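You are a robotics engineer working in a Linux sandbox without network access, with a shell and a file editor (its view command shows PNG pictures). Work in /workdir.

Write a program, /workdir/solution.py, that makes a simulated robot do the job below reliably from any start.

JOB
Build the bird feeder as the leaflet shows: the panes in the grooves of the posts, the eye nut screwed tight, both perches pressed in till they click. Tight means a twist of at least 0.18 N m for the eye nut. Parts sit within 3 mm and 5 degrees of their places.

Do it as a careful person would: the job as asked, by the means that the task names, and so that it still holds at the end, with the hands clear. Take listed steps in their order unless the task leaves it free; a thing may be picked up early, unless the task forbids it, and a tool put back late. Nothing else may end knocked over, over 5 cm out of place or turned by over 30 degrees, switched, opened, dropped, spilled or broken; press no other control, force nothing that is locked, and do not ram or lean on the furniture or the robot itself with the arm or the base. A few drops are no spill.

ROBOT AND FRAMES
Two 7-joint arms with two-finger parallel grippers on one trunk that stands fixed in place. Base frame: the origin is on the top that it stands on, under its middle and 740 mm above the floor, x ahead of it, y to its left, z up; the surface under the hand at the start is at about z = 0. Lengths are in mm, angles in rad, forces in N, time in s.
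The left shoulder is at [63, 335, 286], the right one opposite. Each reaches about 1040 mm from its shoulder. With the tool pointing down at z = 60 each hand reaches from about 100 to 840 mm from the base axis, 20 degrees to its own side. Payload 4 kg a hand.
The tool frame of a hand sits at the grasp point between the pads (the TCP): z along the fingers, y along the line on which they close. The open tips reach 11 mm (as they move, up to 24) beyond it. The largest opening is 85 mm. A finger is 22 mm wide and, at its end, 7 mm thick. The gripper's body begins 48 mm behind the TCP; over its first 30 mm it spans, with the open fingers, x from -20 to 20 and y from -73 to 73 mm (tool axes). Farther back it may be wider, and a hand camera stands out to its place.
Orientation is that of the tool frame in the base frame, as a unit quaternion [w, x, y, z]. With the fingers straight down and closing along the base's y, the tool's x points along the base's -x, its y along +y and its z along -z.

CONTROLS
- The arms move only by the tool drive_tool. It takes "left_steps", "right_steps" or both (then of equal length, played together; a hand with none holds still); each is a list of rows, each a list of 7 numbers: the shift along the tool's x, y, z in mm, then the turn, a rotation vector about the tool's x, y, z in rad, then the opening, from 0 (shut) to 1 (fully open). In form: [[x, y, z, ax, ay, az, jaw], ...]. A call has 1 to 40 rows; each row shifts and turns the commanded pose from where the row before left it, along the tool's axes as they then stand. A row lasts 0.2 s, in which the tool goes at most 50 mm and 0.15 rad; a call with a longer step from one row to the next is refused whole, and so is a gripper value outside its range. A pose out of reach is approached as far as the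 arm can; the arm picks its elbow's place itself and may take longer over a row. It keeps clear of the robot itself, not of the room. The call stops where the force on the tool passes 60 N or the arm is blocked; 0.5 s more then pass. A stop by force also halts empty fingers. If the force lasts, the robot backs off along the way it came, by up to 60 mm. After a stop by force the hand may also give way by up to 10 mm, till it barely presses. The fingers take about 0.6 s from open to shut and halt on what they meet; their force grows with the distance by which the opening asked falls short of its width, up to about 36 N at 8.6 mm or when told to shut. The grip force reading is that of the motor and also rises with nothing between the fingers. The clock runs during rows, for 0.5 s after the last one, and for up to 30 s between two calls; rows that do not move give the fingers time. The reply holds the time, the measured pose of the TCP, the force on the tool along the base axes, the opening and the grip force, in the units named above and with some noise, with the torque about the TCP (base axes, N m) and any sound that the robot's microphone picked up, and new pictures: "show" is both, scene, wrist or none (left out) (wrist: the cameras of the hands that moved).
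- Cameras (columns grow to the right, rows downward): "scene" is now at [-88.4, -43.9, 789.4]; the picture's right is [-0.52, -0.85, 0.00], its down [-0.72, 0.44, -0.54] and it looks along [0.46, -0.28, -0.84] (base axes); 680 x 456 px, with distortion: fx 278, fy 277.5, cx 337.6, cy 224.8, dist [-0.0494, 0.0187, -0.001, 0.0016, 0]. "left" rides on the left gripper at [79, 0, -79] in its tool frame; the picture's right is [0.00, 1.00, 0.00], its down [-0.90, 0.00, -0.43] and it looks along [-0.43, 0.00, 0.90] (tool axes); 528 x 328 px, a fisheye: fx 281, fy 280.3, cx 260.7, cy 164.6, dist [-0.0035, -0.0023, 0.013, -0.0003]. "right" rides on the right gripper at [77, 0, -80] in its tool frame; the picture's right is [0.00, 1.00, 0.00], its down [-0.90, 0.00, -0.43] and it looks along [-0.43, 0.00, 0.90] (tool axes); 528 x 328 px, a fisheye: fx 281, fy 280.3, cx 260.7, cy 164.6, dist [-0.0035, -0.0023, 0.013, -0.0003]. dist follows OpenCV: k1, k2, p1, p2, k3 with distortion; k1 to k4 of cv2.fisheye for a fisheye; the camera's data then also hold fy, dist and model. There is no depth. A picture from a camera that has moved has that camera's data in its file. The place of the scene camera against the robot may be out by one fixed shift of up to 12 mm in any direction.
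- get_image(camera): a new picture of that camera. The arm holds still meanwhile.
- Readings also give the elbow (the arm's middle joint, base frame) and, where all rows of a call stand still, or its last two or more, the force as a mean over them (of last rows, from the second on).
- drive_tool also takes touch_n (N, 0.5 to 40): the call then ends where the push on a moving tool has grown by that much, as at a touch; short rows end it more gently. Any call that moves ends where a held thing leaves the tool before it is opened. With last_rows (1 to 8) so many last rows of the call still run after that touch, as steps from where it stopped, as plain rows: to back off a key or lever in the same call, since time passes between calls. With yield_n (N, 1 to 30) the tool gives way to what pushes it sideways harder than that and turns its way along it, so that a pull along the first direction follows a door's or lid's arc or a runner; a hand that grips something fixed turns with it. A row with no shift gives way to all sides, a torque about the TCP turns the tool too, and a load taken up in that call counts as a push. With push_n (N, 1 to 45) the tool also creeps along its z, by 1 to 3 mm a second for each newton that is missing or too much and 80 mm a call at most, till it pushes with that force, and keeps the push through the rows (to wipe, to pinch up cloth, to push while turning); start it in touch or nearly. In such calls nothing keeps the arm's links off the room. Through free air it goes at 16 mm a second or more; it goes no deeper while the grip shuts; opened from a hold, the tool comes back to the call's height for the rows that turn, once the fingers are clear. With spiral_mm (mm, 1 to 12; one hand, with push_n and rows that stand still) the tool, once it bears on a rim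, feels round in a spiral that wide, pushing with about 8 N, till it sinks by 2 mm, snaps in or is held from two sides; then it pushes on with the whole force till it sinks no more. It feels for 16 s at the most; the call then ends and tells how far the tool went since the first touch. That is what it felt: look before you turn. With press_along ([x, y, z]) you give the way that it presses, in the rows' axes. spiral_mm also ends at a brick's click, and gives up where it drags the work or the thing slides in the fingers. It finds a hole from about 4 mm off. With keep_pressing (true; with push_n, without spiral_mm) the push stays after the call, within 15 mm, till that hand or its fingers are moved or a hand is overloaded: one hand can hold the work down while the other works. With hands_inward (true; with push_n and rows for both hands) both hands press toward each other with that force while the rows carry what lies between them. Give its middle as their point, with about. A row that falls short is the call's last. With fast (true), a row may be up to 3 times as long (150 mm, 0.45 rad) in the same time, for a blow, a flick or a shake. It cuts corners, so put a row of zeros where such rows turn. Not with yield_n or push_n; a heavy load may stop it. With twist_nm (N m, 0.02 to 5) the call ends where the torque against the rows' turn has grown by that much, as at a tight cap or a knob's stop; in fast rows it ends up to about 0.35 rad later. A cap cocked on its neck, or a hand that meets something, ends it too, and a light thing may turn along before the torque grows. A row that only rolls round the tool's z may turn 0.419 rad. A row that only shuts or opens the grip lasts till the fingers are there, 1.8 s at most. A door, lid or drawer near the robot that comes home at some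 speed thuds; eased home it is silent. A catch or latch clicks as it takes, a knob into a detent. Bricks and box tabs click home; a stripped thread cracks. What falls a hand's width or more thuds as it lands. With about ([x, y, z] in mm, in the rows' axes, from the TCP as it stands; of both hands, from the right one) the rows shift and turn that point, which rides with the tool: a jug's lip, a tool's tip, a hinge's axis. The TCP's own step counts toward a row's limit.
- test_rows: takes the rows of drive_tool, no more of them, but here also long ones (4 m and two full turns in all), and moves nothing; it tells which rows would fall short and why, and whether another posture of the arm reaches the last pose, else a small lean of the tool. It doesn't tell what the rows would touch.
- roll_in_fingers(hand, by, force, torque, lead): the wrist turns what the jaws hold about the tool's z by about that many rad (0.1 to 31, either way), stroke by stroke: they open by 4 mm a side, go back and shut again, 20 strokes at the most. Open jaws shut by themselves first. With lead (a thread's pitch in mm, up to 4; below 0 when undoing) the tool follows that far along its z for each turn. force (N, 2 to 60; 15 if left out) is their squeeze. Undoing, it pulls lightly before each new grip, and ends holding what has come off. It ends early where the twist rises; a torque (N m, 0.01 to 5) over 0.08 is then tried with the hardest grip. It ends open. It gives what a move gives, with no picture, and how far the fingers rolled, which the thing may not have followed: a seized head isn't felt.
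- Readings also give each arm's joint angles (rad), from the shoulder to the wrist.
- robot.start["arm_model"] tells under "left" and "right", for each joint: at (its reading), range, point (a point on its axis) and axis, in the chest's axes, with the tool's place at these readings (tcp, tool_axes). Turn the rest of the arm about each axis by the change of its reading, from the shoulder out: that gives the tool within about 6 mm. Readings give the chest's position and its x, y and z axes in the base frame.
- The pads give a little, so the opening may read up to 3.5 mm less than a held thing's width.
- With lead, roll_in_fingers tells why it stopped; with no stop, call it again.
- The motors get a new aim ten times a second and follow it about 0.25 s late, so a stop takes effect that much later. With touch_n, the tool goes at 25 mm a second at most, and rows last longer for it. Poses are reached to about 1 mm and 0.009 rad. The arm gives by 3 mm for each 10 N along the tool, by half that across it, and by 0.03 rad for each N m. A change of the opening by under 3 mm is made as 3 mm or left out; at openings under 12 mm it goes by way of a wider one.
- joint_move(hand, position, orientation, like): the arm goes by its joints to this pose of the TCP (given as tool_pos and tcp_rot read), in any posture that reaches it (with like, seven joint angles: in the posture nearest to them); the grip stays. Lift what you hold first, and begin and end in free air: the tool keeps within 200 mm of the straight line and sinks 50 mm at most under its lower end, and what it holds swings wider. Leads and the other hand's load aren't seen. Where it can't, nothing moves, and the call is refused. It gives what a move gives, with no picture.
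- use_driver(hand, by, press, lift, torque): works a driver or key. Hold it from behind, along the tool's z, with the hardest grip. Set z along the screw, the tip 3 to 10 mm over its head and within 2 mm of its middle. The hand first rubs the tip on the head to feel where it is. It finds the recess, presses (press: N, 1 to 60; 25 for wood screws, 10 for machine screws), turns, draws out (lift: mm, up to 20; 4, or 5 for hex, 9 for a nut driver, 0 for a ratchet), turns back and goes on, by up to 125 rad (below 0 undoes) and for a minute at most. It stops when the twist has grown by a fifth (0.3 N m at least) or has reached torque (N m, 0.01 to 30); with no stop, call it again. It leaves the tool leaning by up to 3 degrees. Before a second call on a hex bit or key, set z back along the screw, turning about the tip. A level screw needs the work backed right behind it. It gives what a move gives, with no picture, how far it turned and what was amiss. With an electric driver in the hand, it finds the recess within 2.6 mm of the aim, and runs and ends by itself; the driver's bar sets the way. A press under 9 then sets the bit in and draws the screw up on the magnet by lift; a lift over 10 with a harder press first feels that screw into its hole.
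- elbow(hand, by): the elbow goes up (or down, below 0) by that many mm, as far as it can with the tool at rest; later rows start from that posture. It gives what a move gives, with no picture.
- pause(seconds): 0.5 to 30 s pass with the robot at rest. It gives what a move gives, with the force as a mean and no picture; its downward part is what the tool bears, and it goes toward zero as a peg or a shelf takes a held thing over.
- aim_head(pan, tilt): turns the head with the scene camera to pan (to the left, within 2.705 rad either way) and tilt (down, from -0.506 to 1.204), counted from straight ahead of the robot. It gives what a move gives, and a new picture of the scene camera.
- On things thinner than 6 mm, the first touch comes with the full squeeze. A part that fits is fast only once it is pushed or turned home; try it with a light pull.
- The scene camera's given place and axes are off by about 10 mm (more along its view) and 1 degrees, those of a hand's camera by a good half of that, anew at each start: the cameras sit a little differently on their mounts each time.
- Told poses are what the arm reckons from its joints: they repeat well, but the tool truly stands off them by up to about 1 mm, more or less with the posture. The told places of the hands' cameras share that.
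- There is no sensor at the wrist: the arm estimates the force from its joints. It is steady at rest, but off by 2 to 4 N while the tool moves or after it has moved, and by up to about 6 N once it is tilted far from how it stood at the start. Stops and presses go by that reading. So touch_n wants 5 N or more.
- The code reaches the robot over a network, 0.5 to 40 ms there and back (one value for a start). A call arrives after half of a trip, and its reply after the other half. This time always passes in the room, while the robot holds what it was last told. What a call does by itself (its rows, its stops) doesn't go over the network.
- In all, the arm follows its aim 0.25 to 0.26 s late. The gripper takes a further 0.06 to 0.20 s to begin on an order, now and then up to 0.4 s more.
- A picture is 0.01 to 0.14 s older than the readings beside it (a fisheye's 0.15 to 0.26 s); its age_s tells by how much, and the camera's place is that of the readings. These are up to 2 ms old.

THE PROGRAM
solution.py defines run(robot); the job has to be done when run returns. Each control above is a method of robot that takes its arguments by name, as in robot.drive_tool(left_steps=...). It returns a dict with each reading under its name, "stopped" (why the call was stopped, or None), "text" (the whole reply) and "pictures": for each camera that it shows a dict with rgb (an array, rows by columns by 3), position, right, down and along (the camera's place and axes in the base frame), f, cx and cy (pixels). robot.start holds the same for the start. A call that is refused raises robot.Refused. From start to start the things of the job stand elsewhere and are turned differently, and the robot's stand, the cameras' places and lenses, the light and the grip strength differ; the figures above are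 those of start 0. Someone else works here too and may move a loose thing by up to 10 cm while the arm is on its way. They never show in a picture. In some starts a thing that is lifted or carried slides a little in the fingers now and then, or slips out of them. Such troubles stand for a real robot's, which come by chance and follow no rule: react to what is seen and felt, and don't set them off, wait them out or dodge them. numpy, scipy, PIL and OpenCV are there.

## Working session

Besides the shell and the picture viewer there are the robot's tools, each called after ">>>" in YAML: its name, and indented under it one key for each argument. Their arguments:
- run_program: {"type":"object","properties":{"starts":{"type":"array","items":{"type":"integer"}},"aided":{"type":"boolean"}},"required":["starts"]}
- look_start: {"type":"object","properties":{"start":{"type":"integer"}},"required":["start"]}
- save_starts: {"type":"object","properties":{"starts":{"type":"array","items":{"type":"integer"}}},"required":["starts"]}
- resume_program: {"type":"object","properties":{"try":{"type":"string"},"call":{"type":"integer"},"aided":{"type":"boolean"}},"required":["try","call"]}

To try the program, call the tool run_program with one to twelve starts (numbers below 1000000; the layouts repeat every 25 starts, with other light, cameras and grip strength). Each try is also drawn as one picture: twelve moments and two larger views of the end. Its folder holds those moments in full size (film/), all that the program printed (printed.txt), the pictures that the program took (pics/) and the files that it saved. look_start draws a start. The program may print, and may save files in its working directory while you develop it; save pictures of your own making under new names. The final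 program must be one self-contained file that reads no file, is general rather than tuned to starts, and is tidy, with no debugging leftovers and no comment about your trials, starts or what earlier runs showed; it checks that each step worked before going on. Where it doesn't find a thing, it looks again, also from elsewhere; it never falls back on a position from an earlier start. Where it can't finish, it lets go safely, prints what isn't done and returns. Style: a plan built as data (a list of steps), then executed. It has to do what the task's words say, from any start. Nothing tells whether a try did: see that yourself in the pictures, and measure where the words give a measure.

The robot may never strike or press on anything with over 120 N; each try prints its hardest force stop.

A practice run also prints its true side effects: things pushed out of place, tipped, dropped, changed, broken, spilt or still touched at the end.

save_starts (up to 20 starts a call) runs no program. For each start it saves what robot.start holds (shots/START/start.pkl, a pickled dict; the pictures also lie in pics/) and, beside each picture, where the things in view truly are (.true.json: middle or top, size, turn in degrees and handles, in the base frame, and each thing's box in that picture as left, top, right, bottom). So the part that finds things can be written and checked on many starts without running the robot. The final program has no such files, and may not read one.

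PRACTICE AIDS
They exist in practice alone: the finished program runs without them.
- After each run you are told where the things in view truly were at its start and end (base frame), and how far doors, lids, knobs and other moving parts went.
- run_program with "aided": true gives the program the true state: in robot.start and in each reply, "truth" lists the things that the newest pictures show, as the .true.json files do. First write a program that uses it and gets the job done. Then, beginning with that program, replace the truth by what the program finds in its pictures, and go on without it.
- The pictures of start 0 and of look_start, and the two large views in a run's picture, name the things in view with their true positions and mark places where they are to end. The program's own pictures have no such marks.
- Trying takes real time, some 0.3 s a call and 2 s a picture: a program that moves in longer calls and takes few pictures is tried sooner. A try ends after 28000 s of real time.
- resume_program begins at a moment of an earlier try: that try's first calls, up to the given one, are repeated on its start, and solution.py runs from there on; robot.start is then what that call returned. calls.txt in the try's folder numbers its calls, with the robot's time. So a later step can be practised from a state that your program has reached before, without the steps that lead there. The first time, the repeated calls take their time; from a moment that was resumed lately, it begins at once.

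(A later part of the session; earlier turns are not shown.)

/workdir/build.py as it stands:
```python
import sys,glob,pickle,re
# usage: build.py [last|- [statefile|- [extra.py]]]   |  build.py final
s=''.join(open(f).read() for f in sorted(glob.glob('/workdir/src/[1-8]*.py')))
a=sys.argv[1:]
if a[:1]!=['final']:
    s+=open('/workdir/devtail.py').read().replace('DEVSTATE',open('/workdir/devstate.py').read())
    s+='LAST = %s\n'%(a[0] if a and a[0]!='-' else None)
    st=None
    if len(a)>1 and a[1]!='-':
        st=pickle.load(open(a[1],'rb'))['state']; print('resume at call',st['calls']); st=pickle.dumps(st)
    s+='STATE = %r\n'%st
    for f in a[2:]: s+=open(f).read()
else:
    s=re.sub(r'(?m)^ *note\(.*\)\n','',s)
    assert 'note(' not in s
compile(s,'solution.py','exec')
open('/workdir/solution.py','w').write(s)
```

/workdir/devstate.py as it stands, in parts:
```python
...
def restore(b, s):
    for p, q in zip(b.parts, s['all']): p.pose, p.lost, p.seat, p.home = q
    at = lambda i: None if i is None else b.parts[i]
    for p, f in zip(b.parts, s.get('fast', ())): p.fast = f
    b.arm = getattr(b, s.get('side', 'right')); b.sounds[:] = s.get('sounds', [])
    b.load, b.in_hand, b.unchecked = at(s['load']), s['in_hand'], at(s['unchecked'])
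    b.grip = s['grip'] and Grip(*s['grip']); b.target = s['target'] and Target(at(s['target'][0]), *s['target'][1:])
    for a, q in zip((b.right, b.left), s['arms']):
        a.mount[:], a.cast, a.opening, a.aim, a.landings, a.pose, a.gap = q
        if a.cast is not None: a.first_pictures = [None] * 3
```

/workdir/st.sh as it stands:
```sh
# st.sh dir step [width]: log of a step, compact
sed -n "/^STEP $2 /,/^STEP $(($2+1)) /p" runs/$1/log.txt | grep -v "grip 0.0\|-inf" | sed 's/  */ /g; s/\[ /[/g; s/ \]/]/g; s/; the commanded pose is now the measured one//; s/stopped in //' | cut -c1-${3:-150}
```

>>> run_program:
  starts: [120,121,122,123,143,125,130,133,135,138]
  aided: true

```text
start 120: the program ran to its end; ended at 137 s after 59 calls; force stops 0; side effects: none; picture: runs/040_start120/film.png
truly, at the start (base frame, mm): bird feeder floor middle [508.0, -267.0, 101.0], turned 100.0 degrees; seed cone middle [636.0, -22.0, 28.0], turned 87.0 degrees; grooved post middle [635.0, -613.0, 76.0], turned 90.0 degrees; feeder pane middle [432.0, -453.0, 58.0], turned 90.0 degrees; grooved post middle [635.0, -548.0, 76.0], turned 90.0 degrees; feeder pane middle [432.0, -577.0, 58.0], turned 90.0 degrees; grooved post middle [635.0, -483.0, 76.0], turned 180.0 degrees; feeder pane middle [532.0, -453.0, 58.0], turned 90.0 degrees; grooved post middle [635.0, -418.0, 76.0], turned 0.0 degrees; feeder pane middle [532.0, -577.0, 58.0], turned 90.0 degrees; feeder roof middle [479.0, 117.0, 42.0], turned 87.0 degrees; eye nut middle [501.0, -24.0, 27.0], turned 87.0 degrees; round perch middle [610.0, 114.0, 21.0], turned 87.0 degrees; round perch middle [660.0, 111.0, 21.0], turned 87.0 degrees; leaflet middle [242.0, -227.0, 133.0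], turned 88.0 degrees; teal t-shirt middle [264.0, -746.0, 44.0], its own corners (two of the hem, then the upper outer ends) [[257.0, -748.0, 33.0], [251.0, -743.0, 7.0], [325.0, -756.0, 6.0], [181.0, -777.0, 6.0]], the middle of its top edge [262.0, -804.0, 7.0], 15% lying open
truly, at the end (base frame, mm): bird feeder floor middle [508.0, -267.0, 101.0], turned 100.0 degrees; seed cone middle [599.0, -86.0, 25.0], turned 74.0 degrees; feeder pane middle [432.0, -453.0, 58.0], turned 90.0 degrees; feeder pane middle [432.0, -577.0, 58.0], turned 90.0 degrees; grooved post middle [635.0, -483.0, 76.0], turned 180.0 degrees; feeder pane middle [532.0, -453.0, 58.0], turned 90.0 degrees; grooved post middle [635.0, -418.0, 76.0], turned 0.0 degrees; feeder pane middle [532.0, -577.0, 58.0], turned 90.0 degrees; feeder roof middle [479.0, 117.0, 42.0], turned 87.0 degrees; eye nut middle [501.0, -24.0, 27.0], turned 87.0 degrees; round perch middle [610.0, 114.0, 21.0], turned 87.0 degrees; round perch middle [660.0, 111.0, 21.0], turned 87.0 degrees; cream parts board middle [537.0, 74.0, 11.0], turned 87.0 degrees; scrap tray middle [280.0, 315.0, 23.0], turned 90.0 degrees; leaflet middle [242.0, -227.0, 133.0], turned 88.0 degrees
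CRASH                                                                                        ~~~~~^^^^^^^^^^^^^^
  File "solution.py", line 2393, in state
    load=ix(b.load), in_hand=b.in_hand, unchecked=ix(b.unchecked), side=b.arm.side, grip=b.grip and (b.grip.pose, b.grip.width, b.grip.opening, b.grip.feel, b.grip.rough), target=t and (ix(t.base), t.place, t.entry, t.short),
                                                                                                                                                             ^^^^^^^^^^^^
AttributeError: 'Grip' object has no attribute 'rough'

start 121: the program ran to its end; ended at 125 s after 49 calls; force stops 0; side effects: bf cone is still touched; picture: runs/040_start121/film.png
truly, at the start (base frame, mm): bird feeder floor middle [514.0, -242.0, 101.0], turned 84.0 degrees; seed cone middle [639.0, -13.0, 28.0], turned 89.0 degrees; grooved post middle [634.0, -597.0, 76.0], turned 92.0 degrees; feeder pane middle [425.0, -446.0, 58.0], turned 92.0 degrees; grooved post middle [632.0, -532.0, 76.0], turned 92.0 degrees; feeder pane middle [430.0, -570.0, 58.0], turned 92.0 degrees; grooved post middle [629.0, -467.0, 76.0], turned -178.0 degrees; feeder pane middle [525.0, -442.0, 58.0], turned 92.0 degrees; grooved post middle [626.0, -402.0, 76.0], turned 2.0 degrees; feeder pane middle [530.0, -565.0, 58.0], turned 92.0 degrees; feeder roof middle [478.0, 121.0, 42.0], turned 89.0 degrees; eye nut middle [504.0, -19.0, 27.0], turned 89.0 degrees; round perch middle [608.0, 123.0, 21.0], turned 89.0 degrees; round perch middle [658.0, 122.0, 21.0], turned 89.0 degrees; leaflet middle [244.0, -253.0, 133.0], turned 86.0 degrees; cream parts board middle [537.0, 80.0, 11.0], turned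 89.0 degrees
truly, at the end (base frame, mm): bird feeder floor middle [514.0, -242.0, 101.0], turned 84.0 degrees; seed cone middle [515.0, -242.0, 236.0], turned 22.0 degrees; grooved post middle [634.0, -597.0, 76.0], turned 92.0 degrees; feeder pane middle [425.0, -446.0, 58.0], turned 92.0 degrees; grooved post middle [632.0, -532.0, 76.0], turned 92.0 degrees; feeder pane middle [430.0, -570.0, 58.0], turned 92.0 degrees; grooved post middle [629.0, -467.0, 76.0], turned -178.0 degrees; feeder pane middle [525.0, -442.0, 58.0], turned 92.0 degrees; grooved post middle [626.0, -402.0, 76.0], turned 2.0 degrees; feeder pane middle [530.0, -565.0, 58.0], turned 92.0 degrees; feeder roof middle [478.0, 121.0, 42.0], turned 89.0 degrees; eye nut middle [504.0, -19.0, 27.0], turned 89.0 degrees; round perch middle [608.0, 123.0, 21.0], turned 89.0 degrees; round perch middle [658.0, 122.0, 21.0], turned 89.0 degrees; leaflet middle [244.0, -253.0, 133.0], turned 86.0 degrees; scrap tray middle [280.0, 315.0, 23.0], turned 90.0 degrees
CRASH                                                                                        ~~~~~^^^^^^^^^^^^^^
  File "solution.py", line 2393, in state
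    load=ix(b.load), in_hand=b.in_hand, unchecked=ix(b.unchecked), side=b.arm.side, grip=b.grip and (b.grip.pose, b.grip.width, b.grip.opening, b.grip.feel, b.grip.rough), target=t and (ix(t.base), t.place, t.entry, t.short),
                                                                                                                                                             ^^^^^^^^^^^^
AttributeError: 'Grip' object has no attribute 'rough'

start 122: the program ran to its end; ended at 128 s after 48 calls; force stops 0; side effects: bf cone is still touched; picture: runs/040_start122/film.png
truly, at the start (base frame, mm): bird feeder floor middle [525.0, -189.0, 101.0], turned 84.0 degrees; seed cone middle [638.0, -4.0, 28.0], turned 91.0 degrees; grooved post middle [627.0, -609.0, 76.0], turned 89.0 degrees; feeder pane middle [427.0, -445.0, 58.0], turned 89.0 degrees; grooved post middle [628.0, -544.0, 76.0], turned 89.0 degrees; feeder pane middle [425.0, -569.0, 58.0], turned 89.0 degrees; grooved post middle [630.0, -479.0, 76.0], turned 179.0 degrees; feeder pane middle [527.0, -447.0, 58.0], turned 89.0 degrees; grooved post middle [631.0, -414.0, 76.0], turned -1.0 degrees; feeder pane middle [525.0, -571.0, 58.0], turned 89.0 degrees; feeder roof middle [471.0, 124.0, 42.0], turned 91.0 degrees; eye nut middle [503.0, -15.0, 27.0], turned 91.0 degrees; round perch middle [602.0, 131.0, 21.0], turned 91.0 degrees; round perch middle [652.0, 132.0, 21.0], turned 91.0 degrees; cream parts board middle [524.0, -509.0, 13.0], turned 89.0 degrees; leaflet middle [245.0, -260.0, 133.0], turned 89.0 degrees
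truly, at the end (base frame, mm): bird feeder floor middle [525.0, -189.0, 101.0], turned 84.0 degrees; seed cone middle [525.0, -190.0, 236.0], turned -174.0 degrees; grooved post middle [627.0, -609.0, 76.0], turned 89.0 degrees; feeder pane middle [427.0, -445.0, 58.0], turned 89.0 degrees; grooved post middle [628.0, -544.0, 76.0], turned 89.0 degrees; feeder pane middle [425.0, -569.0, 58.0], turned 89.0 degrees; grooved post middle [630.0, -479.0, 76.0], turned 179.0 degrees; feeder pane middle [527.0, -447.0, 58.0], turned 89.0 degrees; grooved post middle [631.0, -414.0, 76.0], turned -1.0 degrees; feeder pane middle [525.0, -571.0, 58.0], turned 89.0 degrees; feeder roof middle [471.0, 124.0, 42.0], turned 91.0 degrees; eye nut middle [503.0, -15.0, 27.0], turned 91.0 degrees; round perch middle [602.0, 131.0, 21.0], turned 91.0 degrees; round perch middle [652.0, 132.0, 21.0], turned 91.0 degrees; leaflet middle [245.0, -260.0, 133.0], turned 89.0 degrees; scrap tray middle [280.0, 315.0, 23.0], turned 90.0 degrees
CRASH                                                                                        ~~~~~^^^^^^^^^^^^^^
  File "solution.py", line 2393, in state
    load=ix(b.load), in_hand=b.in_hand, unchecked=ix(b.unchecked), side=b.arm.side, grip=b.grip and (b.grip.pose, b.grip.width, b.grip.opening, b.grip.feel, b.grip.rough), target=t and (ix(t.base), t.place, t.entry, t.short),
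                                                                                                                                                             ^^^^^^^^^^^^
AttributeError: 'Grip' object has no attribute 'rough'

start 123: the program ran to its end; ended at 180 s after 74 calls; force stops 0; side effects: none; picture: runs/040_start123/film.png
truly, at the start (base frame, mm): bird feeder floor middle [507.0, -185.0, 101.0], turned 87.0 degrees; seed cone middle [637.0, -16.0, 28.0], turned 90.0 degrees; grooved post middle [618.0, -606.0, 76.0], turned 88.0 degrees; feeder pane middle [419.0, -441.0, 58.0], turned 88.0 degrees; grooved post middle [620.0, -541.0, 76.0], turned 88.0 degrees; feeder pane middle [416.0, -565.0, 58.0], turned 88.0 degrees; grooved post middle [621.0, -476.0, 76.0], turned 178.0 degrees; feeder pane middle [519.0, -444.0, 58.0], turned 88.0 degrees; grooved post middle [623.0, -411.0, 76.0], turned -2.0 degrees; feeder pane middle [516.0, -568.0, 58.0], turned 88.0 degrees; feeder roof middle [471.0, 113.0, 42.0], turned 90.0 degrees; eye nut middle [502.0, -27.0, 27.0], turned 90.0 degrees; round perch middle [601.0, 119.0, 21.0], turned 90.0 degrees; round perch middle [651.0, 119.0, 21.0], turned 90.0 degrees; cream parts board middle [531.0, 73.0, 11.0], turned 90.0 degrees; cream parts board middle [515.0, -506.0, 13.0], turned 88.0 degrees
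truly, at the end (base frame, mm): bird feeder floor middle [507.0, -185.0, 101.0], turned 87.0 degrees; seed cone middle [555.0, -85.0, 24.0], turned 85.0 degrees; feeder pane middle [419.0, -441.0, 58.0], turned 88.0 degrees; grooved post middle [620.0, -541.0, 76.0], turned 88.0 degrees; grooved post middle [621.0, -476.0, 76.0], turned 178.0 degrees; feeder pane middle [519.0, -444.0, 58.0], turned 88.0 degrees; grooved post middle [623.0, -411.0, 76.0], turned -2.0 degrees; feeder pane middle [516.0, -568.0, 58.0], turned 88.0 degrees; feeder roof middle [471.0, 113.0, 42.0], turned 90.0 degrees; eye nut middle [502.0, -27.0, 27.0], turned 90.0 degrees; round perch middle [601.0, 119.0, 21.0], turned 90.0 degrees; round perch middle [651.0, 119.0, 21.0], turned 90.0 degrees; cream parts board middle [531.0, 73.0, 11.0], turned 90.0 degrees; scrap tray middle [280.0, 315.0, 23.0], turned 90.0 degrees; leaflet middle [250.0, -220.0, 133.0], turned 90.0 degrees; cream parts board middle [515.0, -506.0, 13.0], turned 88.0 degrees
CRASH                                                                                        ~~~~~^^^^^^^^^^^^^^
  File "solution.py", line 2393, in state
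    load=ix(b.load), in_hand=b.in_hand, unchecked=ix(b.unchecked), side=b.arm.side, grip=b.grip and (b.grip.pose, b.grip.width, b.grip.opening, b.grip.feel, b.grip.rough), target=t and (ix(t.base), t.place, t.entry, t.short),
                                                                                                                                                             ^^^^^^^^^^^^
AttributeError: 'Grip' object has no attribute 'rough'

start 143: the program ran to its end; ended at 129 s after 53 calls; force stops 0; side effects: none; picture: runs/040_start143/film.png
truly, at the start (base frame, mm): bird feeder floor middle [522.0, -249.0, 101.0], turned 87.0 degrees; seed cone middle [631.0, -24.0, 28.0], turned 85.0 degrees; grooved post middle [632.0, -605.0, 76.0], turned 88.0 degrees; feeder pane middle [436.0, -439.0, 58.0], turned 88.0 degrees; grooved post middle [635.0, -540.0, 76.0], turned 88.0 degrees; feeder pane middle [431.0, -563.0, 58.0], turned 88.0 degrees; grooved post middle [637.0, -476.0, 76.0], turned 178.0 degrees; feeder pane middle [535.0, -442.0, 58.0], turned 88.0 degrees; grooved post middle [639.0, -411.0, 76.0], turned -2.0 degrees; feeder pane middle [531.0, -566.0, 58.0], turned 88.0 degrees; feeder roof middle [477.0, 118.0, 42.0], turned 85.0 degrees; eye nut middle [495.0, -24.0, 27.0], turned 85.0 degrees; round perch middle [607.0, 113.0, 21.0], turned 85.0 degrees; round perch middle [657.0, 109.0, 21.0], turned 85.0 degrees; leaflet middle [250.0, -214.0, 133.0], turned 90.0 degrees; cream parts board middle [533.0, 74.0, 11.0], turned 85.0 degrees
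truly, at the end (base frame, mm): bird feeder floor middle [522.0, -249.0, 101.0], turned 87.0 degrees; seed cone middle [571.0, -145.0, 20.0], turned 51.0 degrees; grooved post middle [632.0, -605.0, 76.0], turned 88.0 degrees; feeder pane middle [436.0, -439.0, 58.0], turned 88.0 degrees; grooved post middle [635.0, -540.0, 76.0], turned 88.0 degrees; feeder pane middle [431.0, -563.0, 58.0], turned 88.0 degrees; grooved post middle [637.0, -476.0, 76.0], turned 178.0 degrees; feeder pane middle [535.0, -442.0, 58.0], turned 88.0 degrees; grooved post middle [639.0, -411.0, 76.0], turned -2.0 degrees; feeder pane middle [531.0, -566.0, 58.0], turned 88.0 degrees; feeder roof middle [477.0, 118.0, 42.0], turned 85.0 degrees; eye nut middle [495.0, -24.0, 27.0], turned 85.0 degrees; round perch middle [607.0, 113.0, 21.0], turned 85.0 degrees; round perch middle [657.0, 109.0, 21.0], turned 85.0 degrees; cream parts board middle [533.0, 74.0, 11.0], turned 85.0 degrees; leaflet middle [250.0, -214.0, 133.0], turned 90.0 degrees
CRASH                                                                                        ~~~~~^^^^^^^^^^^^^^
  File "solution.py", line 2393, in state
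    load=ix(b.load), in_hand=b.in_hand, unchecked=ix(b.unchecked), side=b.arm.side, grip=b.grip and (b.grip.pose, b.grip.width, b.grip.opening, b.grip.feel, b.grip.rough), target=t and (ix(t.base), t.place, t.entry, t.short),
                                                                                                                                                             ^^^^^^^^^^^^
AttributeError: 'Grip' object has no attribute 'rough'

start 125: the program ran to its end; ended at 124 s after 48 calls; force stops 0; side effects: bf cone is still touched; picture: runs/040_start125/film.png
truly, at the start (base frame, mm): bird feeder floor middle [519.0, -181.0, 101.0], turned 84.0 degrees; seed cone middle [637.0, -12.0, 28.0], turned 89.0 degrees; grooved post middle [640.0, -581.0, 76.0], turned 95.0 degrees; feeder pane middle [423.0, -441.0, 58.0], turned 95.0 degrees; grooved post middle [633.0, -516.0, 76.0], turned 95.0 degrees; feeder pane middle [434.0, -565.0, 58.0], turned 95.0 degrees; grooved post middle [627.0, -451.0, 76.0], turned -175.0 degrees; feeder pane middle [522.0, -432.0, 58.0], turned 95.0 degrees; grooved post middle [621.0, -387.0, 76.0], turned 5.0 degrees; feeder pane middle [534.0, -555.0, 58.0], turned 95.0 degrees; feeder roof middle [474.0, 121.0, 42.0], turned 89.0 degrees; eye nut middle [502.0, -20.0, 27.0], turned 89.0 degrees; round perch middle [605.0, 124.0, 21.0], turned 89.0 degrees; round perch middle [655.0, 123.0, 21.0], turned 89.0 degrees; cream parts board middle [526.0, -494.0, 13.0], turned 95.0 degrees; leaflet middle [250.0, -220.0, 133.0], turned 90.0 degrees
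truly, at the end (base frame, mm): bird feeder floor middle [519.0, -181.0, 101.0], turned 84.0 degrees; seed cone middle [519.0, -181.0, 236.0], turned 53.0 degrees; grooved post middle [640.0, -581.0, 76.0], turned 95.0 degrees; feeder pane middle [423.0, -441.0, 58.0], turned 95.0 degrees; feeder pane middle [434.0, -565.0, 58.0], turned 95.0 degrees; grooved post middle [627.0, -451.0, 76.0], turned -175.0 degrees; feeder pane middle [522.0, -432.0, 58.0], turned 95.0 degrees; grooved post middle [621.0, -387.0, 76.0], turned 5.0 degrees; feeder pane middle [534.0, -555.0, 58.0], turned 95.0 degrees; feeder roof middle [474.0, 121.0, 42.0], turned 89.0 degrees; eye nut middle [502.0, -20.0, 27.0], turned 89.0 degrees; round perch middle [605.0, 124.0, 21.0], turned 89.0 degrees; round perch middle [655.0, 123.0, 21.0], turned 89.0 degrees; leaflet middle [250.0, -220.0, 133.0], turned 90.0 degrees; scrap tray middle [280.0, 315.0, 23.0], turned 90.0 degrees; cream parts board middle [534.0, 80.0, 11.0], turned 89.0 degrees
CRASH                                                                                        ~~~~~^^^^^^^^^^^^^^
  File "solution.py", line 2393, in state
    load=ix(b.load), in_hand=b.in_hand, unchecked=ix(b.unchecked), side=b.arm.side, grip=b.grip and (b.grip.pose, b.grip.width, b.grip.opening, b.grip.feel, b.grip.rough), target=t and (ix(t.base), t.place, t.entry, t.short),
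                                                                                                                                                             ^^^^^^^^^^^^
AttributeError: 'Grip' object has no attribute 'rough'

start 130: the program ran to its end; ended at 132 s after 50 calls; force stops 0; side effects: bf cone is still touched; picture: runs/040_start130/film.png
truly, at the start (base frame, mm): bird feeder floor middle [533.0, -203.0, 101.0], turned 92.0 degrees; seed cone middle [638.0, -42.0, 28.0], turned 88.0 degrees; grooved post middle [620.0, -599.0, 76.0], turned 89.0 degrees; feeder pane middle [420.0, -435.0, 58.0], turned 89.0 degrees; grooved post middle [621.0, -534.0, 76.0], turned 89.0 degrees; feeder pane middle [418.0, -559.0, 58.0], turned 89.0 degrees; grooved post middle [622.0, -469.0, 76.0], turned 179.0 degrees; feeder pane middle [520.0, -437.0, 58.0], turned 89.0 degrees; grooved post middle [623.0, -404.0, 76.0], turned -1.0 degrees; feeder pane middle [518.0, -561.0, 58.0], turned 89.0 degrees; feeder roof middle [477.0, 93.0, 42.0], turned 88.0 degrees; eye nut middle [503.0, -48.0, 27.0], turned 88.0 degrees; round perch middle [608.0, 94.0, 21.0], turned 88.0 degrees; round perch middle [658.0, 93.0, 21.0], turned 88.0 degrees; leaflet middle [245.0, -226.0, 133.0], turned 91.0 degrees; cream parts board middle [517.0, -499.0, 13.0], turned 89.0 degrees
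truly, at the end (base frame, mm): bird feeder floor middle [533.0, -203.0, 101.0], turned 92.0 degrees; seed cone middle [532.0, -203.0, 236.0], turned 165.0 degrees; grooved post middle [620.0, -599.0, 76.0], turned 89.0 degrees; feeder pane middle [420.0, -435.0, 58.0], turned 89.0 degrees; grooved post middle [621.0, -534.0, 76.0], turned 89.0 degrees; feeder pane middle [418.0, -559.0, 58.0], turned 89.0 degrees; grooved post middle [622.0, -469.0, 76.0], turned 179.0 degrees; feeder pane middle [520.0, -437.0, 58.0], turned 89.0 degrees; grooved post middle [623.0, -404.0, 76.0], turned -1.0 degrees; feeder pane middle [518.0, -561.0, 58.0], turned 89.0 degrees; feeder roof middle [477.0, 93.0, 42.0], turned 88.0 degrees; eye nut middle [503.0, -48.0, 27.0], turned 88.0 degrees; round perch middle [608.0, 94.0, 21.0], turned 88.0 degrees; round perch middle [658.0, 93.0, 21.0], turned 88.0 degrees; leaflet middle [245.0, -226.0, 133.0], turned 91.0 degrees; scrap tray middle [280.0, 315.0, 23.0], turned 90.0 degrees
CRASH                                                                                        ~~~~~^^^^^^^^^^^^^^
  File "solution.py", line 2393, in state
    load=ix(b.load), in_hand=b.in_hand, unchecked=ix(b.unchecked), side=b.arm.side, grip=b.grip and (b.grip.pose, b.grip.width, b.grip.opening, b.grip.feel, b.grip.rough), target=t and (ix(t.base), t.place, t.entry, t.short),
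                                                                                                                                                             ^^^^^^^^^^^^
AttributeError: 'Grip' object has no attribute 'rough'

start 133: the program ran to its end; ended at 121 s after 47 calls; force stops 0; side effects: bf cone is still touched; picture: runs/040_start133/film.png
truly, at the start (base frame, mm): bird feeder floor middle [511.0, -252.0, 101.0], turned 86.0 degrees; seed cone middle [632.0, -42.0, 28.0], turned 84.0 degrees; grooved post middle [618.0, -589.0, 76.0], turned 90.0 degrees; feeder pane middle [416.0, -429.0, 58.0], turned 90.0 degrees; grooved post middle [618.0, -524.0, 76.0], turned 90.0 degrees; feeder pane middle [416.0, -553.0, 58.0], turned 90.0 degrees; grooved post middle [618.0, -459.0, 76.0], turned 180.0 degrees; feeder pane middle [516.0, -429.0, 58.0], turned 90.0 degrees; grooved post middle [618.0, -394.0, 76.0], turned 0.0 degrees; feeder pane middle [516.0, -553.0, 58.0], turned 90.0 degrees; feeder roof middle [482.0, 104.0, 42.0], turned 84.0 degrees; eye nut middle [497.0, -38.0, 27.0], turned 84.0 degrees; round perch middle [612.0, 96.0, 21.0], turned 84.0 degrees; round perch middle [662.0, 90.0, 21.0], turned 84.0 degrees; leaflet middle [245.0, -221.0, 133.0], turned 89.0 degrees; cream parts board middle [513.0, -491.0, 13.0], turned 90.0 degrees
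truly, at the end (base frame, mm): bird feeder floor middle [511.0, -252.0, 101.0], turned 86.0 degrees; seed cone middle [511.0, -252.0, 236.0], turned 65.0 degrees; grooved post middle [618.0, -589.0, 76.0], turned 90.0 degrees; feeder pane middle [416.0, -429.0, 58.0], turned 90.0 degrees; grooved post middle [618.0, -524.0, 76.0], turned 90.0 degrees; feeder pane middle [416.0, -553.0, 58.0], turned 90.0 degrees; grooved post middle [618.0, -459.0, 76.0], turned 180.0 degrees; feeder pane middle [516.0, -429.0, 58.0], turned 90.0 degrees; grooved post middle [618.0, -394.0, 76.0], turned 0.0 degrees; feeder pane middle [516.0, -553.0, 58.0], turned 90.0 degrees; feeder roof middle [482.0, 104.0, 42.0], turned 84.0 degrees; eye nut middle [497.0, -38.0, 27.0], turned 84.0 degrees; round perch middle [612.0, 96.0, 21.0], turned 84.0 degrees; round perch middle [662.0, 90.0, 21.0], turned 84.0 degrees; leaflet middle [245.0, -221.0, 133.0], turned 89.0 degrees; scrap tray middle [280.0, 315.0, 23.0], turned 90.0 degrees
CRASH                                                                                        ~~~~~^^^^^^^^^^^^^^
  File "solution.py", line 2393, in state
    load=ix(b.load), in_hand=b.in_hand, unchecked=ix(b.unchecked), side=b.arm.side, grip=b.grip and (b.grip.pose, b.grip.width, b.grip.opening, b.grip.feel, b.grip.rough), target=t and (ix(t.base), t.place, t.entry, t.short),
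                                                                                                                                                             ^^^^^^^^^^^^
AttributeError: 'Grip' object has no attribute 'rough'

start 135: the program ran to its end; ended at 129 s after 52 calls; force stops 0; side effects: none; picture: runs/040_start135/film.png
truly, at the start (base frame, mm): bird feeder floor middle [538.0, -210.0, 101.0], turned 104.0 degrees; seed cone middle [635.0, -25.0, 28.0], turned 89.0 degrees; grooved post middle [627.0, -590.0, 76.0], turned 92.0 degrees; feeder pane middle [418.0, -439.0, 58.0], turned 92.0 degrees; grooved post middle [624.0, -525.0, 76.0], turned 92.0 degrees; feeder pane middle [423.0, -563.0, 58.0], turned 92.0 degrees; grooved post middle [622.0, -460.0, 76.0], turned -178.0 degrees; feeder pane middle [518.0, -435.0, 58.0], turned 92.0 degrees; grooved post middle [619.0, -395.0, 76.0], turned 2.0 degrees; feeder pane middle [523.0, -559.0, 58.0], turned 92.0 degrees; feeder roof middle [472.0, 107.0, 42.0], turned 89.0 degrees; eye nut middle [500.0, -33.0, 27.0], turned 89.0 degrees; round perch middle [603.0, 110.0, 21.0], turned 89.0 degrees; round perch middle [653.0, 110.0, 21.0], turned 89.0 degrees; leaflet middle [250.0, -220.0, 133.0], turned 90.0 degrees; cream parts board middle [532.0, 66.0, 11.0], turned 89.0 degrees
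truly, at the end (base frame, mm): bird feeder floor middle [539.0, -210.0, 101.0], turned 104.0 degrees; seed cone middle [562.0, -160.0, 47.0], turned 69.0 degrees; grooved post middle [627.0, -590.0, 76.0], turned 92.0 degrees; feeder pane middle [418.0, -439.0, 58.0], turned 92.0 degrees; grooved post middle [624.0, -525.0, 76.0], turned 92.0 degrees; feeder pane middle [423.0, -563.0, 58.0], turned 92.0 degrees; grooved post middle [622.0, -460.0, 76.0], turned -178.0 degrees; feeder pane middle [518.0, -435.0, 58.0], turned 92.0 degrees; grooved post middle [619.0, -395.0, 76.0], turned 2.0 degrees; feeder pane middle [523.0, -559.0, 58.0], turned 92.0 degrees; feeder roof middle [472.0, 107.0, 42.0], turned 89.0 degrees; eye nut middle [500.0, -33.0, 27.0], turned 89.0 degrees; round perch middle [603.0, 110.0, 21.0], turned 89.0 degrees; round perch middle [653.0, 110.0, 21.0], turned 89.0 degrees; leaflet middle [250.0, -220.0, 133.0], turned 90.0 degrees; cream parts board middle [532.0, 66.0, 11.0], turned 89.0 degrees
CRASH                                                                                        ~~~~~^^^^^^^^^^^^^^
  File "solution.py", line 2393, in state
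    load=ix(b.load), in_hand=b.in_hand, unchecked=ix(b.unchecked), side=b.arm.side, grip=b.grip and (b.grip.pose, b.grip.width, b.grip.opening, b.grip.feel, b.grip.rough), target=t and (ix(t.base), t.place, t.entry, t.short),
                                                                                                                                                             ^^^^^^^^^^^^
AttributeError: 'Grip' object has no attribute 'rough'

start 138: the program ran to its end; ended at 125 s after 48 calls; force stops 0; side effects: bf cone is still touched; picture: runs/040_start138/film.png
truly, at the start (base frame, mm): bird feeder floor middle [526.0, -216.0, 101.0], turned 75.0 degrees; seed cone middle [640.0, -28.0, 28.0], turned 91.0 degrees; grooved post middle [635.0, -613.0, 76.0], turned 90.0 degrees; feeder pane middle [432.0, -453.0, 58.0], turned 90.0 degrees; grooved post middle [635.0, -548.0, 76.0], turned 90.0 degrees; feeder pane middle [432.0, -577.0, 58.0], turned 90.0 degrees; grooved post middle [635.0, -482.0, 76.0], turned 180.0 degrees; feeder pane middle [532.0, -453.0, 58.0], turned 90.0 degrees; grooved post middle [635.0, -418.0, 76.0], turned 0.0 degrees; feeder pane middle [532.0, -577.0, 58.0], turned 90.0 degrees; feeder roof middle [472.0, 98.0, 42.0], turned 91.0 degrees; eye nut middle [505.0, -41.0, 27.0], turned 91.0 degrees; round perch middle [602.0, 106.0, 21.0], turned 91.0 degrees; round perch middle [652.0, 108.0, 21.0], turned 91.0 degrees; cream parts board middle [530.0, -515.0, 13.0], turned 90.0 degrees; leaflet middle [251.0, -259.0, 133.0], turned 86.0 degrees
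truly, at the end (base frame, mm): bird feeder floor middle [526.0, -216.0, 101.0], turned 75.0 degrees; seed cone middle [526.0, -216.0, 236.0], turned 63.0 degrees; grooved post middle [635.0, -613.0, 76.0], turned 90.0 degrees; feeder pane middle [432.0, -453.0, 58.0], turned 90.0 degrees; grooved post middle [635.0, -548.0, 76.0], turned 90.0 degrees; feeder pane middle [432.0, -577.0, 58.0], turned 90.0 degrees; grooved post middle [635.0, -482.0, 76.0], turned 180.0 degrees; feeder pane middle [532.0, -453.0, 58.0], turned 90.0 degrees; grooved post middle [635.0, -418.0, 76.0], turned 0.0 degrees; feeder pane middle [532.0, -577.0, 58.0], turned 90.0 degrees; feeder roof middle [472.0, 98.0, 42.0], turned 91.0 degrees; eye nut middle [505.0, -41.0, 27.0], turned 91.0 degrees; round perch middle [602.0, 106.0, 21.0], turned 91.0 degrees; round perch middle [652.0, 108.0, 21.0], turned 91.0 degrees; leaflet middle [251.0, -259.0, 133.0], turned 86.0 degrees; scrap tray middle [280.0, 315.0, 23.0], turned 90.0 degrees
CRASH                                                                                        ~~~~~^^^^^^^^^^^^^^
  File "solution.py", line 2393, in state
    load=ix(b.load), in_hand=b.in_hand, unchecked=ix(b.unchecked), side=b.arm.side, grip=b.grip and (b.grip.pose, b.grip.width, b.grip.opening, b.grip.feel, b.grip.rough), target=t and (ix(t.base), t.place, t.entry, t.short),
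                                                                                                                                                             ^^^^^^^^^^^^
AttributeError: 'Grip' object has no attribute 'rough'
```

```bash
cd /workdir && sed -i 's/, b.grip.rough)/)/' devstate.py && grep -n "Grip(" devstate.py | cut -c1-200; sed -i "s/Grip(\*s\['grip'\])/Grip(*s['grip'][:4])/" devstate.py; grep -n "Grip(" devstate.py | cut -c1-200; python3 build.py 16 runs/039_start105/v101.pkl; cat m6.out | cut -c1-700
```

```text
13:    b.grip = s['grip'] and Grip(*s['grip']); b.target = s['target'] and Target(at(s['target'][0]), *s['target'][1:])
13:    b.grip = s['grip'] and Grip(*s['grip'][:4]); b.target = s['target'] and Target(at(s['target'][0]), *s['target'][1:])
resume at call 334
348
cone 36 {'lay_r seatr': 5, 'lay_l seatr': 1, 'turnr lay_r seatr': 5, 'seatr': 22, 'OFF': 2, 'dragr20 homel seatr': 1} tmax 41
```

>>> resume_program:
  try: "039_start105"
  call: 334
  aided: true

```text
start 105: the program ran to its end; ended at 1285 s after 190 calls; force stops 0; side effects: none; picture: runs/041_start105/film.png
truly, at the start (base frame, mm): bird feeder floor middle [533.0, -203.0, 101.0], turned 92.0 degrees; seed cone middle [638.0, -42.0, 28.0], turned 88.0 degrees; grooved post middle [620.0, -599.0, 76.0], turned 89.0 degrees; feeder pane middle [420.0, -435.0, 58.0], turned 89.0 degrees; grooved post middle [621.0, -534.0, 76.0], turned 89.0 degrees; feeder pane middle [418.0, -559.0, 58.0], turned 89.0 degrees; grooved post middle [622.0, -469.0, 76.0], turned 179.0 degrees; feeder pane middle [520.0, -437.0, 58.0], turned 89.0 degrees; grooved post middle [623.0, -404.0, 76.0], turned -1.0 degrees; feeder pane middle [518.0, -561.0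, 58.0], turned 89.0 degrees; feeder roof middle [477.0, 93.0, 42.0], turned 88.0 degrees; eye nut middle [503.0, -48.0, 27.0], turned 88.0 degrees; round perch middle [608.0, 94.0, 21.0], turned 88.0 degrees; round perch middle [658.0, 93.0, 21.0], turned 88.0 degrees; leaflet middle [245.0, -226.0, 133.0], turned 91.0 degrees; cream parts board middle [517.0, -499.0, 13.0], turned 89.0 degrees
truly, at the end (base frame, mm): bird feeder floor middle [533.0, -204.0, 101.0], turned 92.0 degrees; seed cone middle [533.0, -204.0, 38.0], turned 166.0 degrees; grooved post middle [581.0, -248.0, 68.0], turned 92.0 degrees; feeder pane middle [579.0, -202.0, 80.0], turned 93.0 degrees; grooved post middle [489.0, -252.0, 68.0], turned 1.0 degrees; feeder pane middle [536.0, -250.0, 80.0], turned -178.0 degrees; grooved post middle [578.0, -156.0, 68.0], turned -178.0 degrees; feeder pane middle [532.0, -158.0, 80.0], turned -177.0 degrees; grooved post middle [486.0, -160.0, 68.0], turned -88.0 degrees; feeder pane middle [488.0, -206.0, 80.0], turned 92.0 degrees; feeder roof middle [534.0, -203.0, 161.0], turned 2.0 degrees; eye nut middle [608.0, -113.0, 7.0], turned 104.0 degrees; round perch middle [609.0, 99.0, 21.0], turned 89.0 degrees; round perch middle [659.0, 98.0, 21.0], turned 89.0 degrees; cream parts board middle [538.0, 55.0, 11.0], turned 89.0 degrees; scrap tray middle [280.0, 315.0, 23.0], turned 90.0 degrees
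start the eye nut on the rod: no grip fits the eye nut
GAVE UP at 15 start the eye nut on the rod
```

```bash
cd /workdir; sh st.sh 041_start105 15 150 | grep -v "seen floor\|seen plain\|elbow" | head -50; cat m6.out | cut -c1-900
```

```text
STEP 15 start the eye nut on the rod after call 334 t 0 cpu 1
 drag [16.93 10.65 -0.03] [577.06 -95.66 38.58] [180. -45. -60.]
 [338 t747] touch [576.8, -95.1, 32.6] f [-0.7, -1.7, 1.0] m [0.19, -0.14, 0.17] row 15 (right hand)
 dragged [17.04 11.56 -8.68] [-0.5 -1.5 -0.3]
!! start the eye nut on the rod: no grip fits the eye nut
 seen eye nut v[102, 103, 104] 0.86 moved [0.52 0.12 0.94] [0.4 -1. -0.2] -> [558.85 -116.33 12.57] [-102.8 -5.4 -80.8]
 seen eye nut v[105, 106, 107] 0.81 moved [1.21 0.7 -0.51] [0.9 -1.7 -0.4] -> [558.41 -117.67 12.11] [-102. -5.4 -79.1]
 drag [9.35 17.68 -0.01] [577.08 -96.23 38.12] [180. -45. -60.]
 [358 t805] touch [576.6, -95.6, 32.8] f [0.8, -0.3, 1.9] m [0.21, 0.11, -0.16] row 14 (right hand)
 dragged [8.42 16.93 -7.52] [-2. -3.1 3.2]
!! start the eye nut on the rod: no grip fits the eye nut
 seen eye nut v[108, 109, 110] 0.89 moved [2.01 0.1 1.64] [0.5 -4.2 -0.8] -> [560.35 -119.38 11.87] [-101.8 -5.3 -74.9]
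 seen eye nut v[111, 112, 113] 0.77 moved [-1.22 -0.79 -0.26] [-1.4 1.6 -0.3] -> [559.93 -118.16 12.58] [-103. -6. -76.4]
 drag [16.93 10.65 -0.03] [582.46 -103.69 40.04] [180. -25. -60.]
 [378 t864] touch [583.2, -103.8, 38.7] f [0.0, 0.7, 2.4] m [0.08, 0.0, 0.02] row 13 (right hand)
 dragged [16.84 10.69 -4.14] [-0.4 -1.4 0.2]
!! start the eye nut on the rod: no grip fits the eye nut
 seen eye nut v[114, 115, 116] 0.93 moved [1.15 0.29 0.17] [0.3 -1.7 -0.4] -> [560.3 -119.28 12.38] [-103. -5.9 -74.6]
 seen eye nut v[117, 118, 119] 0.83 moved [-1.26 0.35 -0.16] [0.2 2.2 -0.4] -> [559.76 -118.16 11.94] [-102.6 -6.8 -76.7]
 drag [9.35 17.68 -0.03] [577.83 -95.92 37.69] [180. -45. -60.]
 settle False [-0.63 -0.58 -1.29]
 [399 t924] touch [577.7, -95.3, 32.6] f [-0.8, -0.4, 1.9] m [0.19, 0.0, 0.03] row 16 (right hand)
 dragged [8.67 17.52 -8.09] [-2.1 -2.5 -1.2]
!! start the eye nut on the rod: no grip fits the eye nut
 seen eye nut v[120, 121, 122] 0.93 moved [1.72 0.15 1.69] [0.5 -2.5 -0.5] -> [561.73 -119.51 11.64] [-102.4 -6.8 -74.1]
 seen eye nut v[123, 124, 125] 0.83 moved [-1.64 -0.72 -0.39] [-0.7 2.6 -0.6] -> [561.04 -117.92 12.22] [-102.8 -7.9 -76.5]
 drag [16.94 10.63 -0.03] [583.69 -103.73 41.13] [180. -25. -60.]
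 [419 t982] touch [583.6, -103.5, 38.7] f [-1.6, -0.2, 1.6] m [0.21, -0.25, 0.06] row 14 (right hand)
 dragged [16.51 10.83 -6.03] [-1.5 -0.3 -1.3]
!! start the eye nut on the rod: no grip fits the eye nut
 seen eye nut v[126, 127, 128] 0.92 moved [1.77 0.57 0.45] [0.6 -2.9 -0.6] -> [561.77 -119.64 11.82] [-102.6 -7.9 -73.5]
 seen eye nut v[129, 130, 131] 0.82 moved [-2.02 -1.29 -0.32] [-0.8 2.8 0.] -> [561.11 -117.55 12.86] [-103. -8.5 -76.3]
 drag [16.94 10.63 -0.03] [583.91 -103.29 41.67] [180. 25. 90.]
 dragged [16.69 10.09 -12.07] [-2.4 -2.6 2.9]
!! start the eye nut on the rod: no grip fits the eye nut
 seen eye nut v[132, 133, 134] 0.54 moved [-1.31 0.24 -3.52] [-0.4 2.3 0.5] -> [557.4 -117.04 13.22] [-103. -8.5 -78.6]
 seen eye nut v[135, 136, 137] 0.79 moved [2.64 -2.58 16.61] [-0. -1.7 2.8] -> [574.39 -116.47 12.39] [103.2 5.4 102.5]
 drag [16.94 10.64 -0.03] [597.17 -102.41 39.86] [180. -25. -60.]
 [459 t1101] touch [597.3, -102.1, 34.2] f [-1.5, -2.1, 2.0] m [0.46, -0.11, 0.11] row 15 (right hand)
 dragged [17.63 10.61 -8.66] [-0.9 -0.5 0.]
!! start the eye nut on the rod: no grip fits the eye nut
 settle False [-1.22 -0.17 0.93]
 seen eye nut v[138, 139, 140] 0.91 moved [2.84 0.36 0.41] [0.6 -4.3 -0.9] -> [575.32 -119.2 12.21] [-103. -5.3 -73.2]
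 seen eye nut v[141, 142, 143] 0.77 moved [-1.95 0.32 -0.26] [-0.4 3.9 -0.2] -> [574.46 -117.45 11.78] [-103. -6.3 -76.9]
 drag [16.94 10.63 -0.03] [597.13 -103.24 39.23] [180. -25. -60.]
 [480 t1162] touch [597.3, -102.8, 34.5] f [0.7, -1.9, 0.6] m [0.49, 0.18, 0.05] row 15 (right hand)
 dragged [17.37 10.64 -8.03] [-1. -0.6 0.3]
!! start the eye nut on the rod: no grip fits the eye nut
 seen eye nut v[144, 145, 146] 0.90 moved [1.53 -0.17 0.56] [0.4 -2.3 -0.5] -> [575.36 -118.79 11.99] [-102.8 -6.3 -74.6]
 seen eye nut v[147, 148, 149] 0.76 moved [-1.26 -0.15 -0.21] [-0.6 1.9 -0.3] -> [574.86 -117.61 12.05] [-103.3 -7.1 -76.4]
348
cone 36 {'lay_r seatr': 5, 'lay_l seatr': 1, 'turnr lay_r seatr': 5, 'seatr': 22, 'OFF': 2, 'dragr20 homel seatr': 1} tmax 41
roof 24 {'seatr': 18, 'lay_l homer seatr': 1, 'lay_r seatr': 4, 'homer seatr': 1} tmax 13
perch 48 {'seatl': 37, 'homel seatl': 9, 'homer seatl': 1, 'seatr': 1} tmax 21
```

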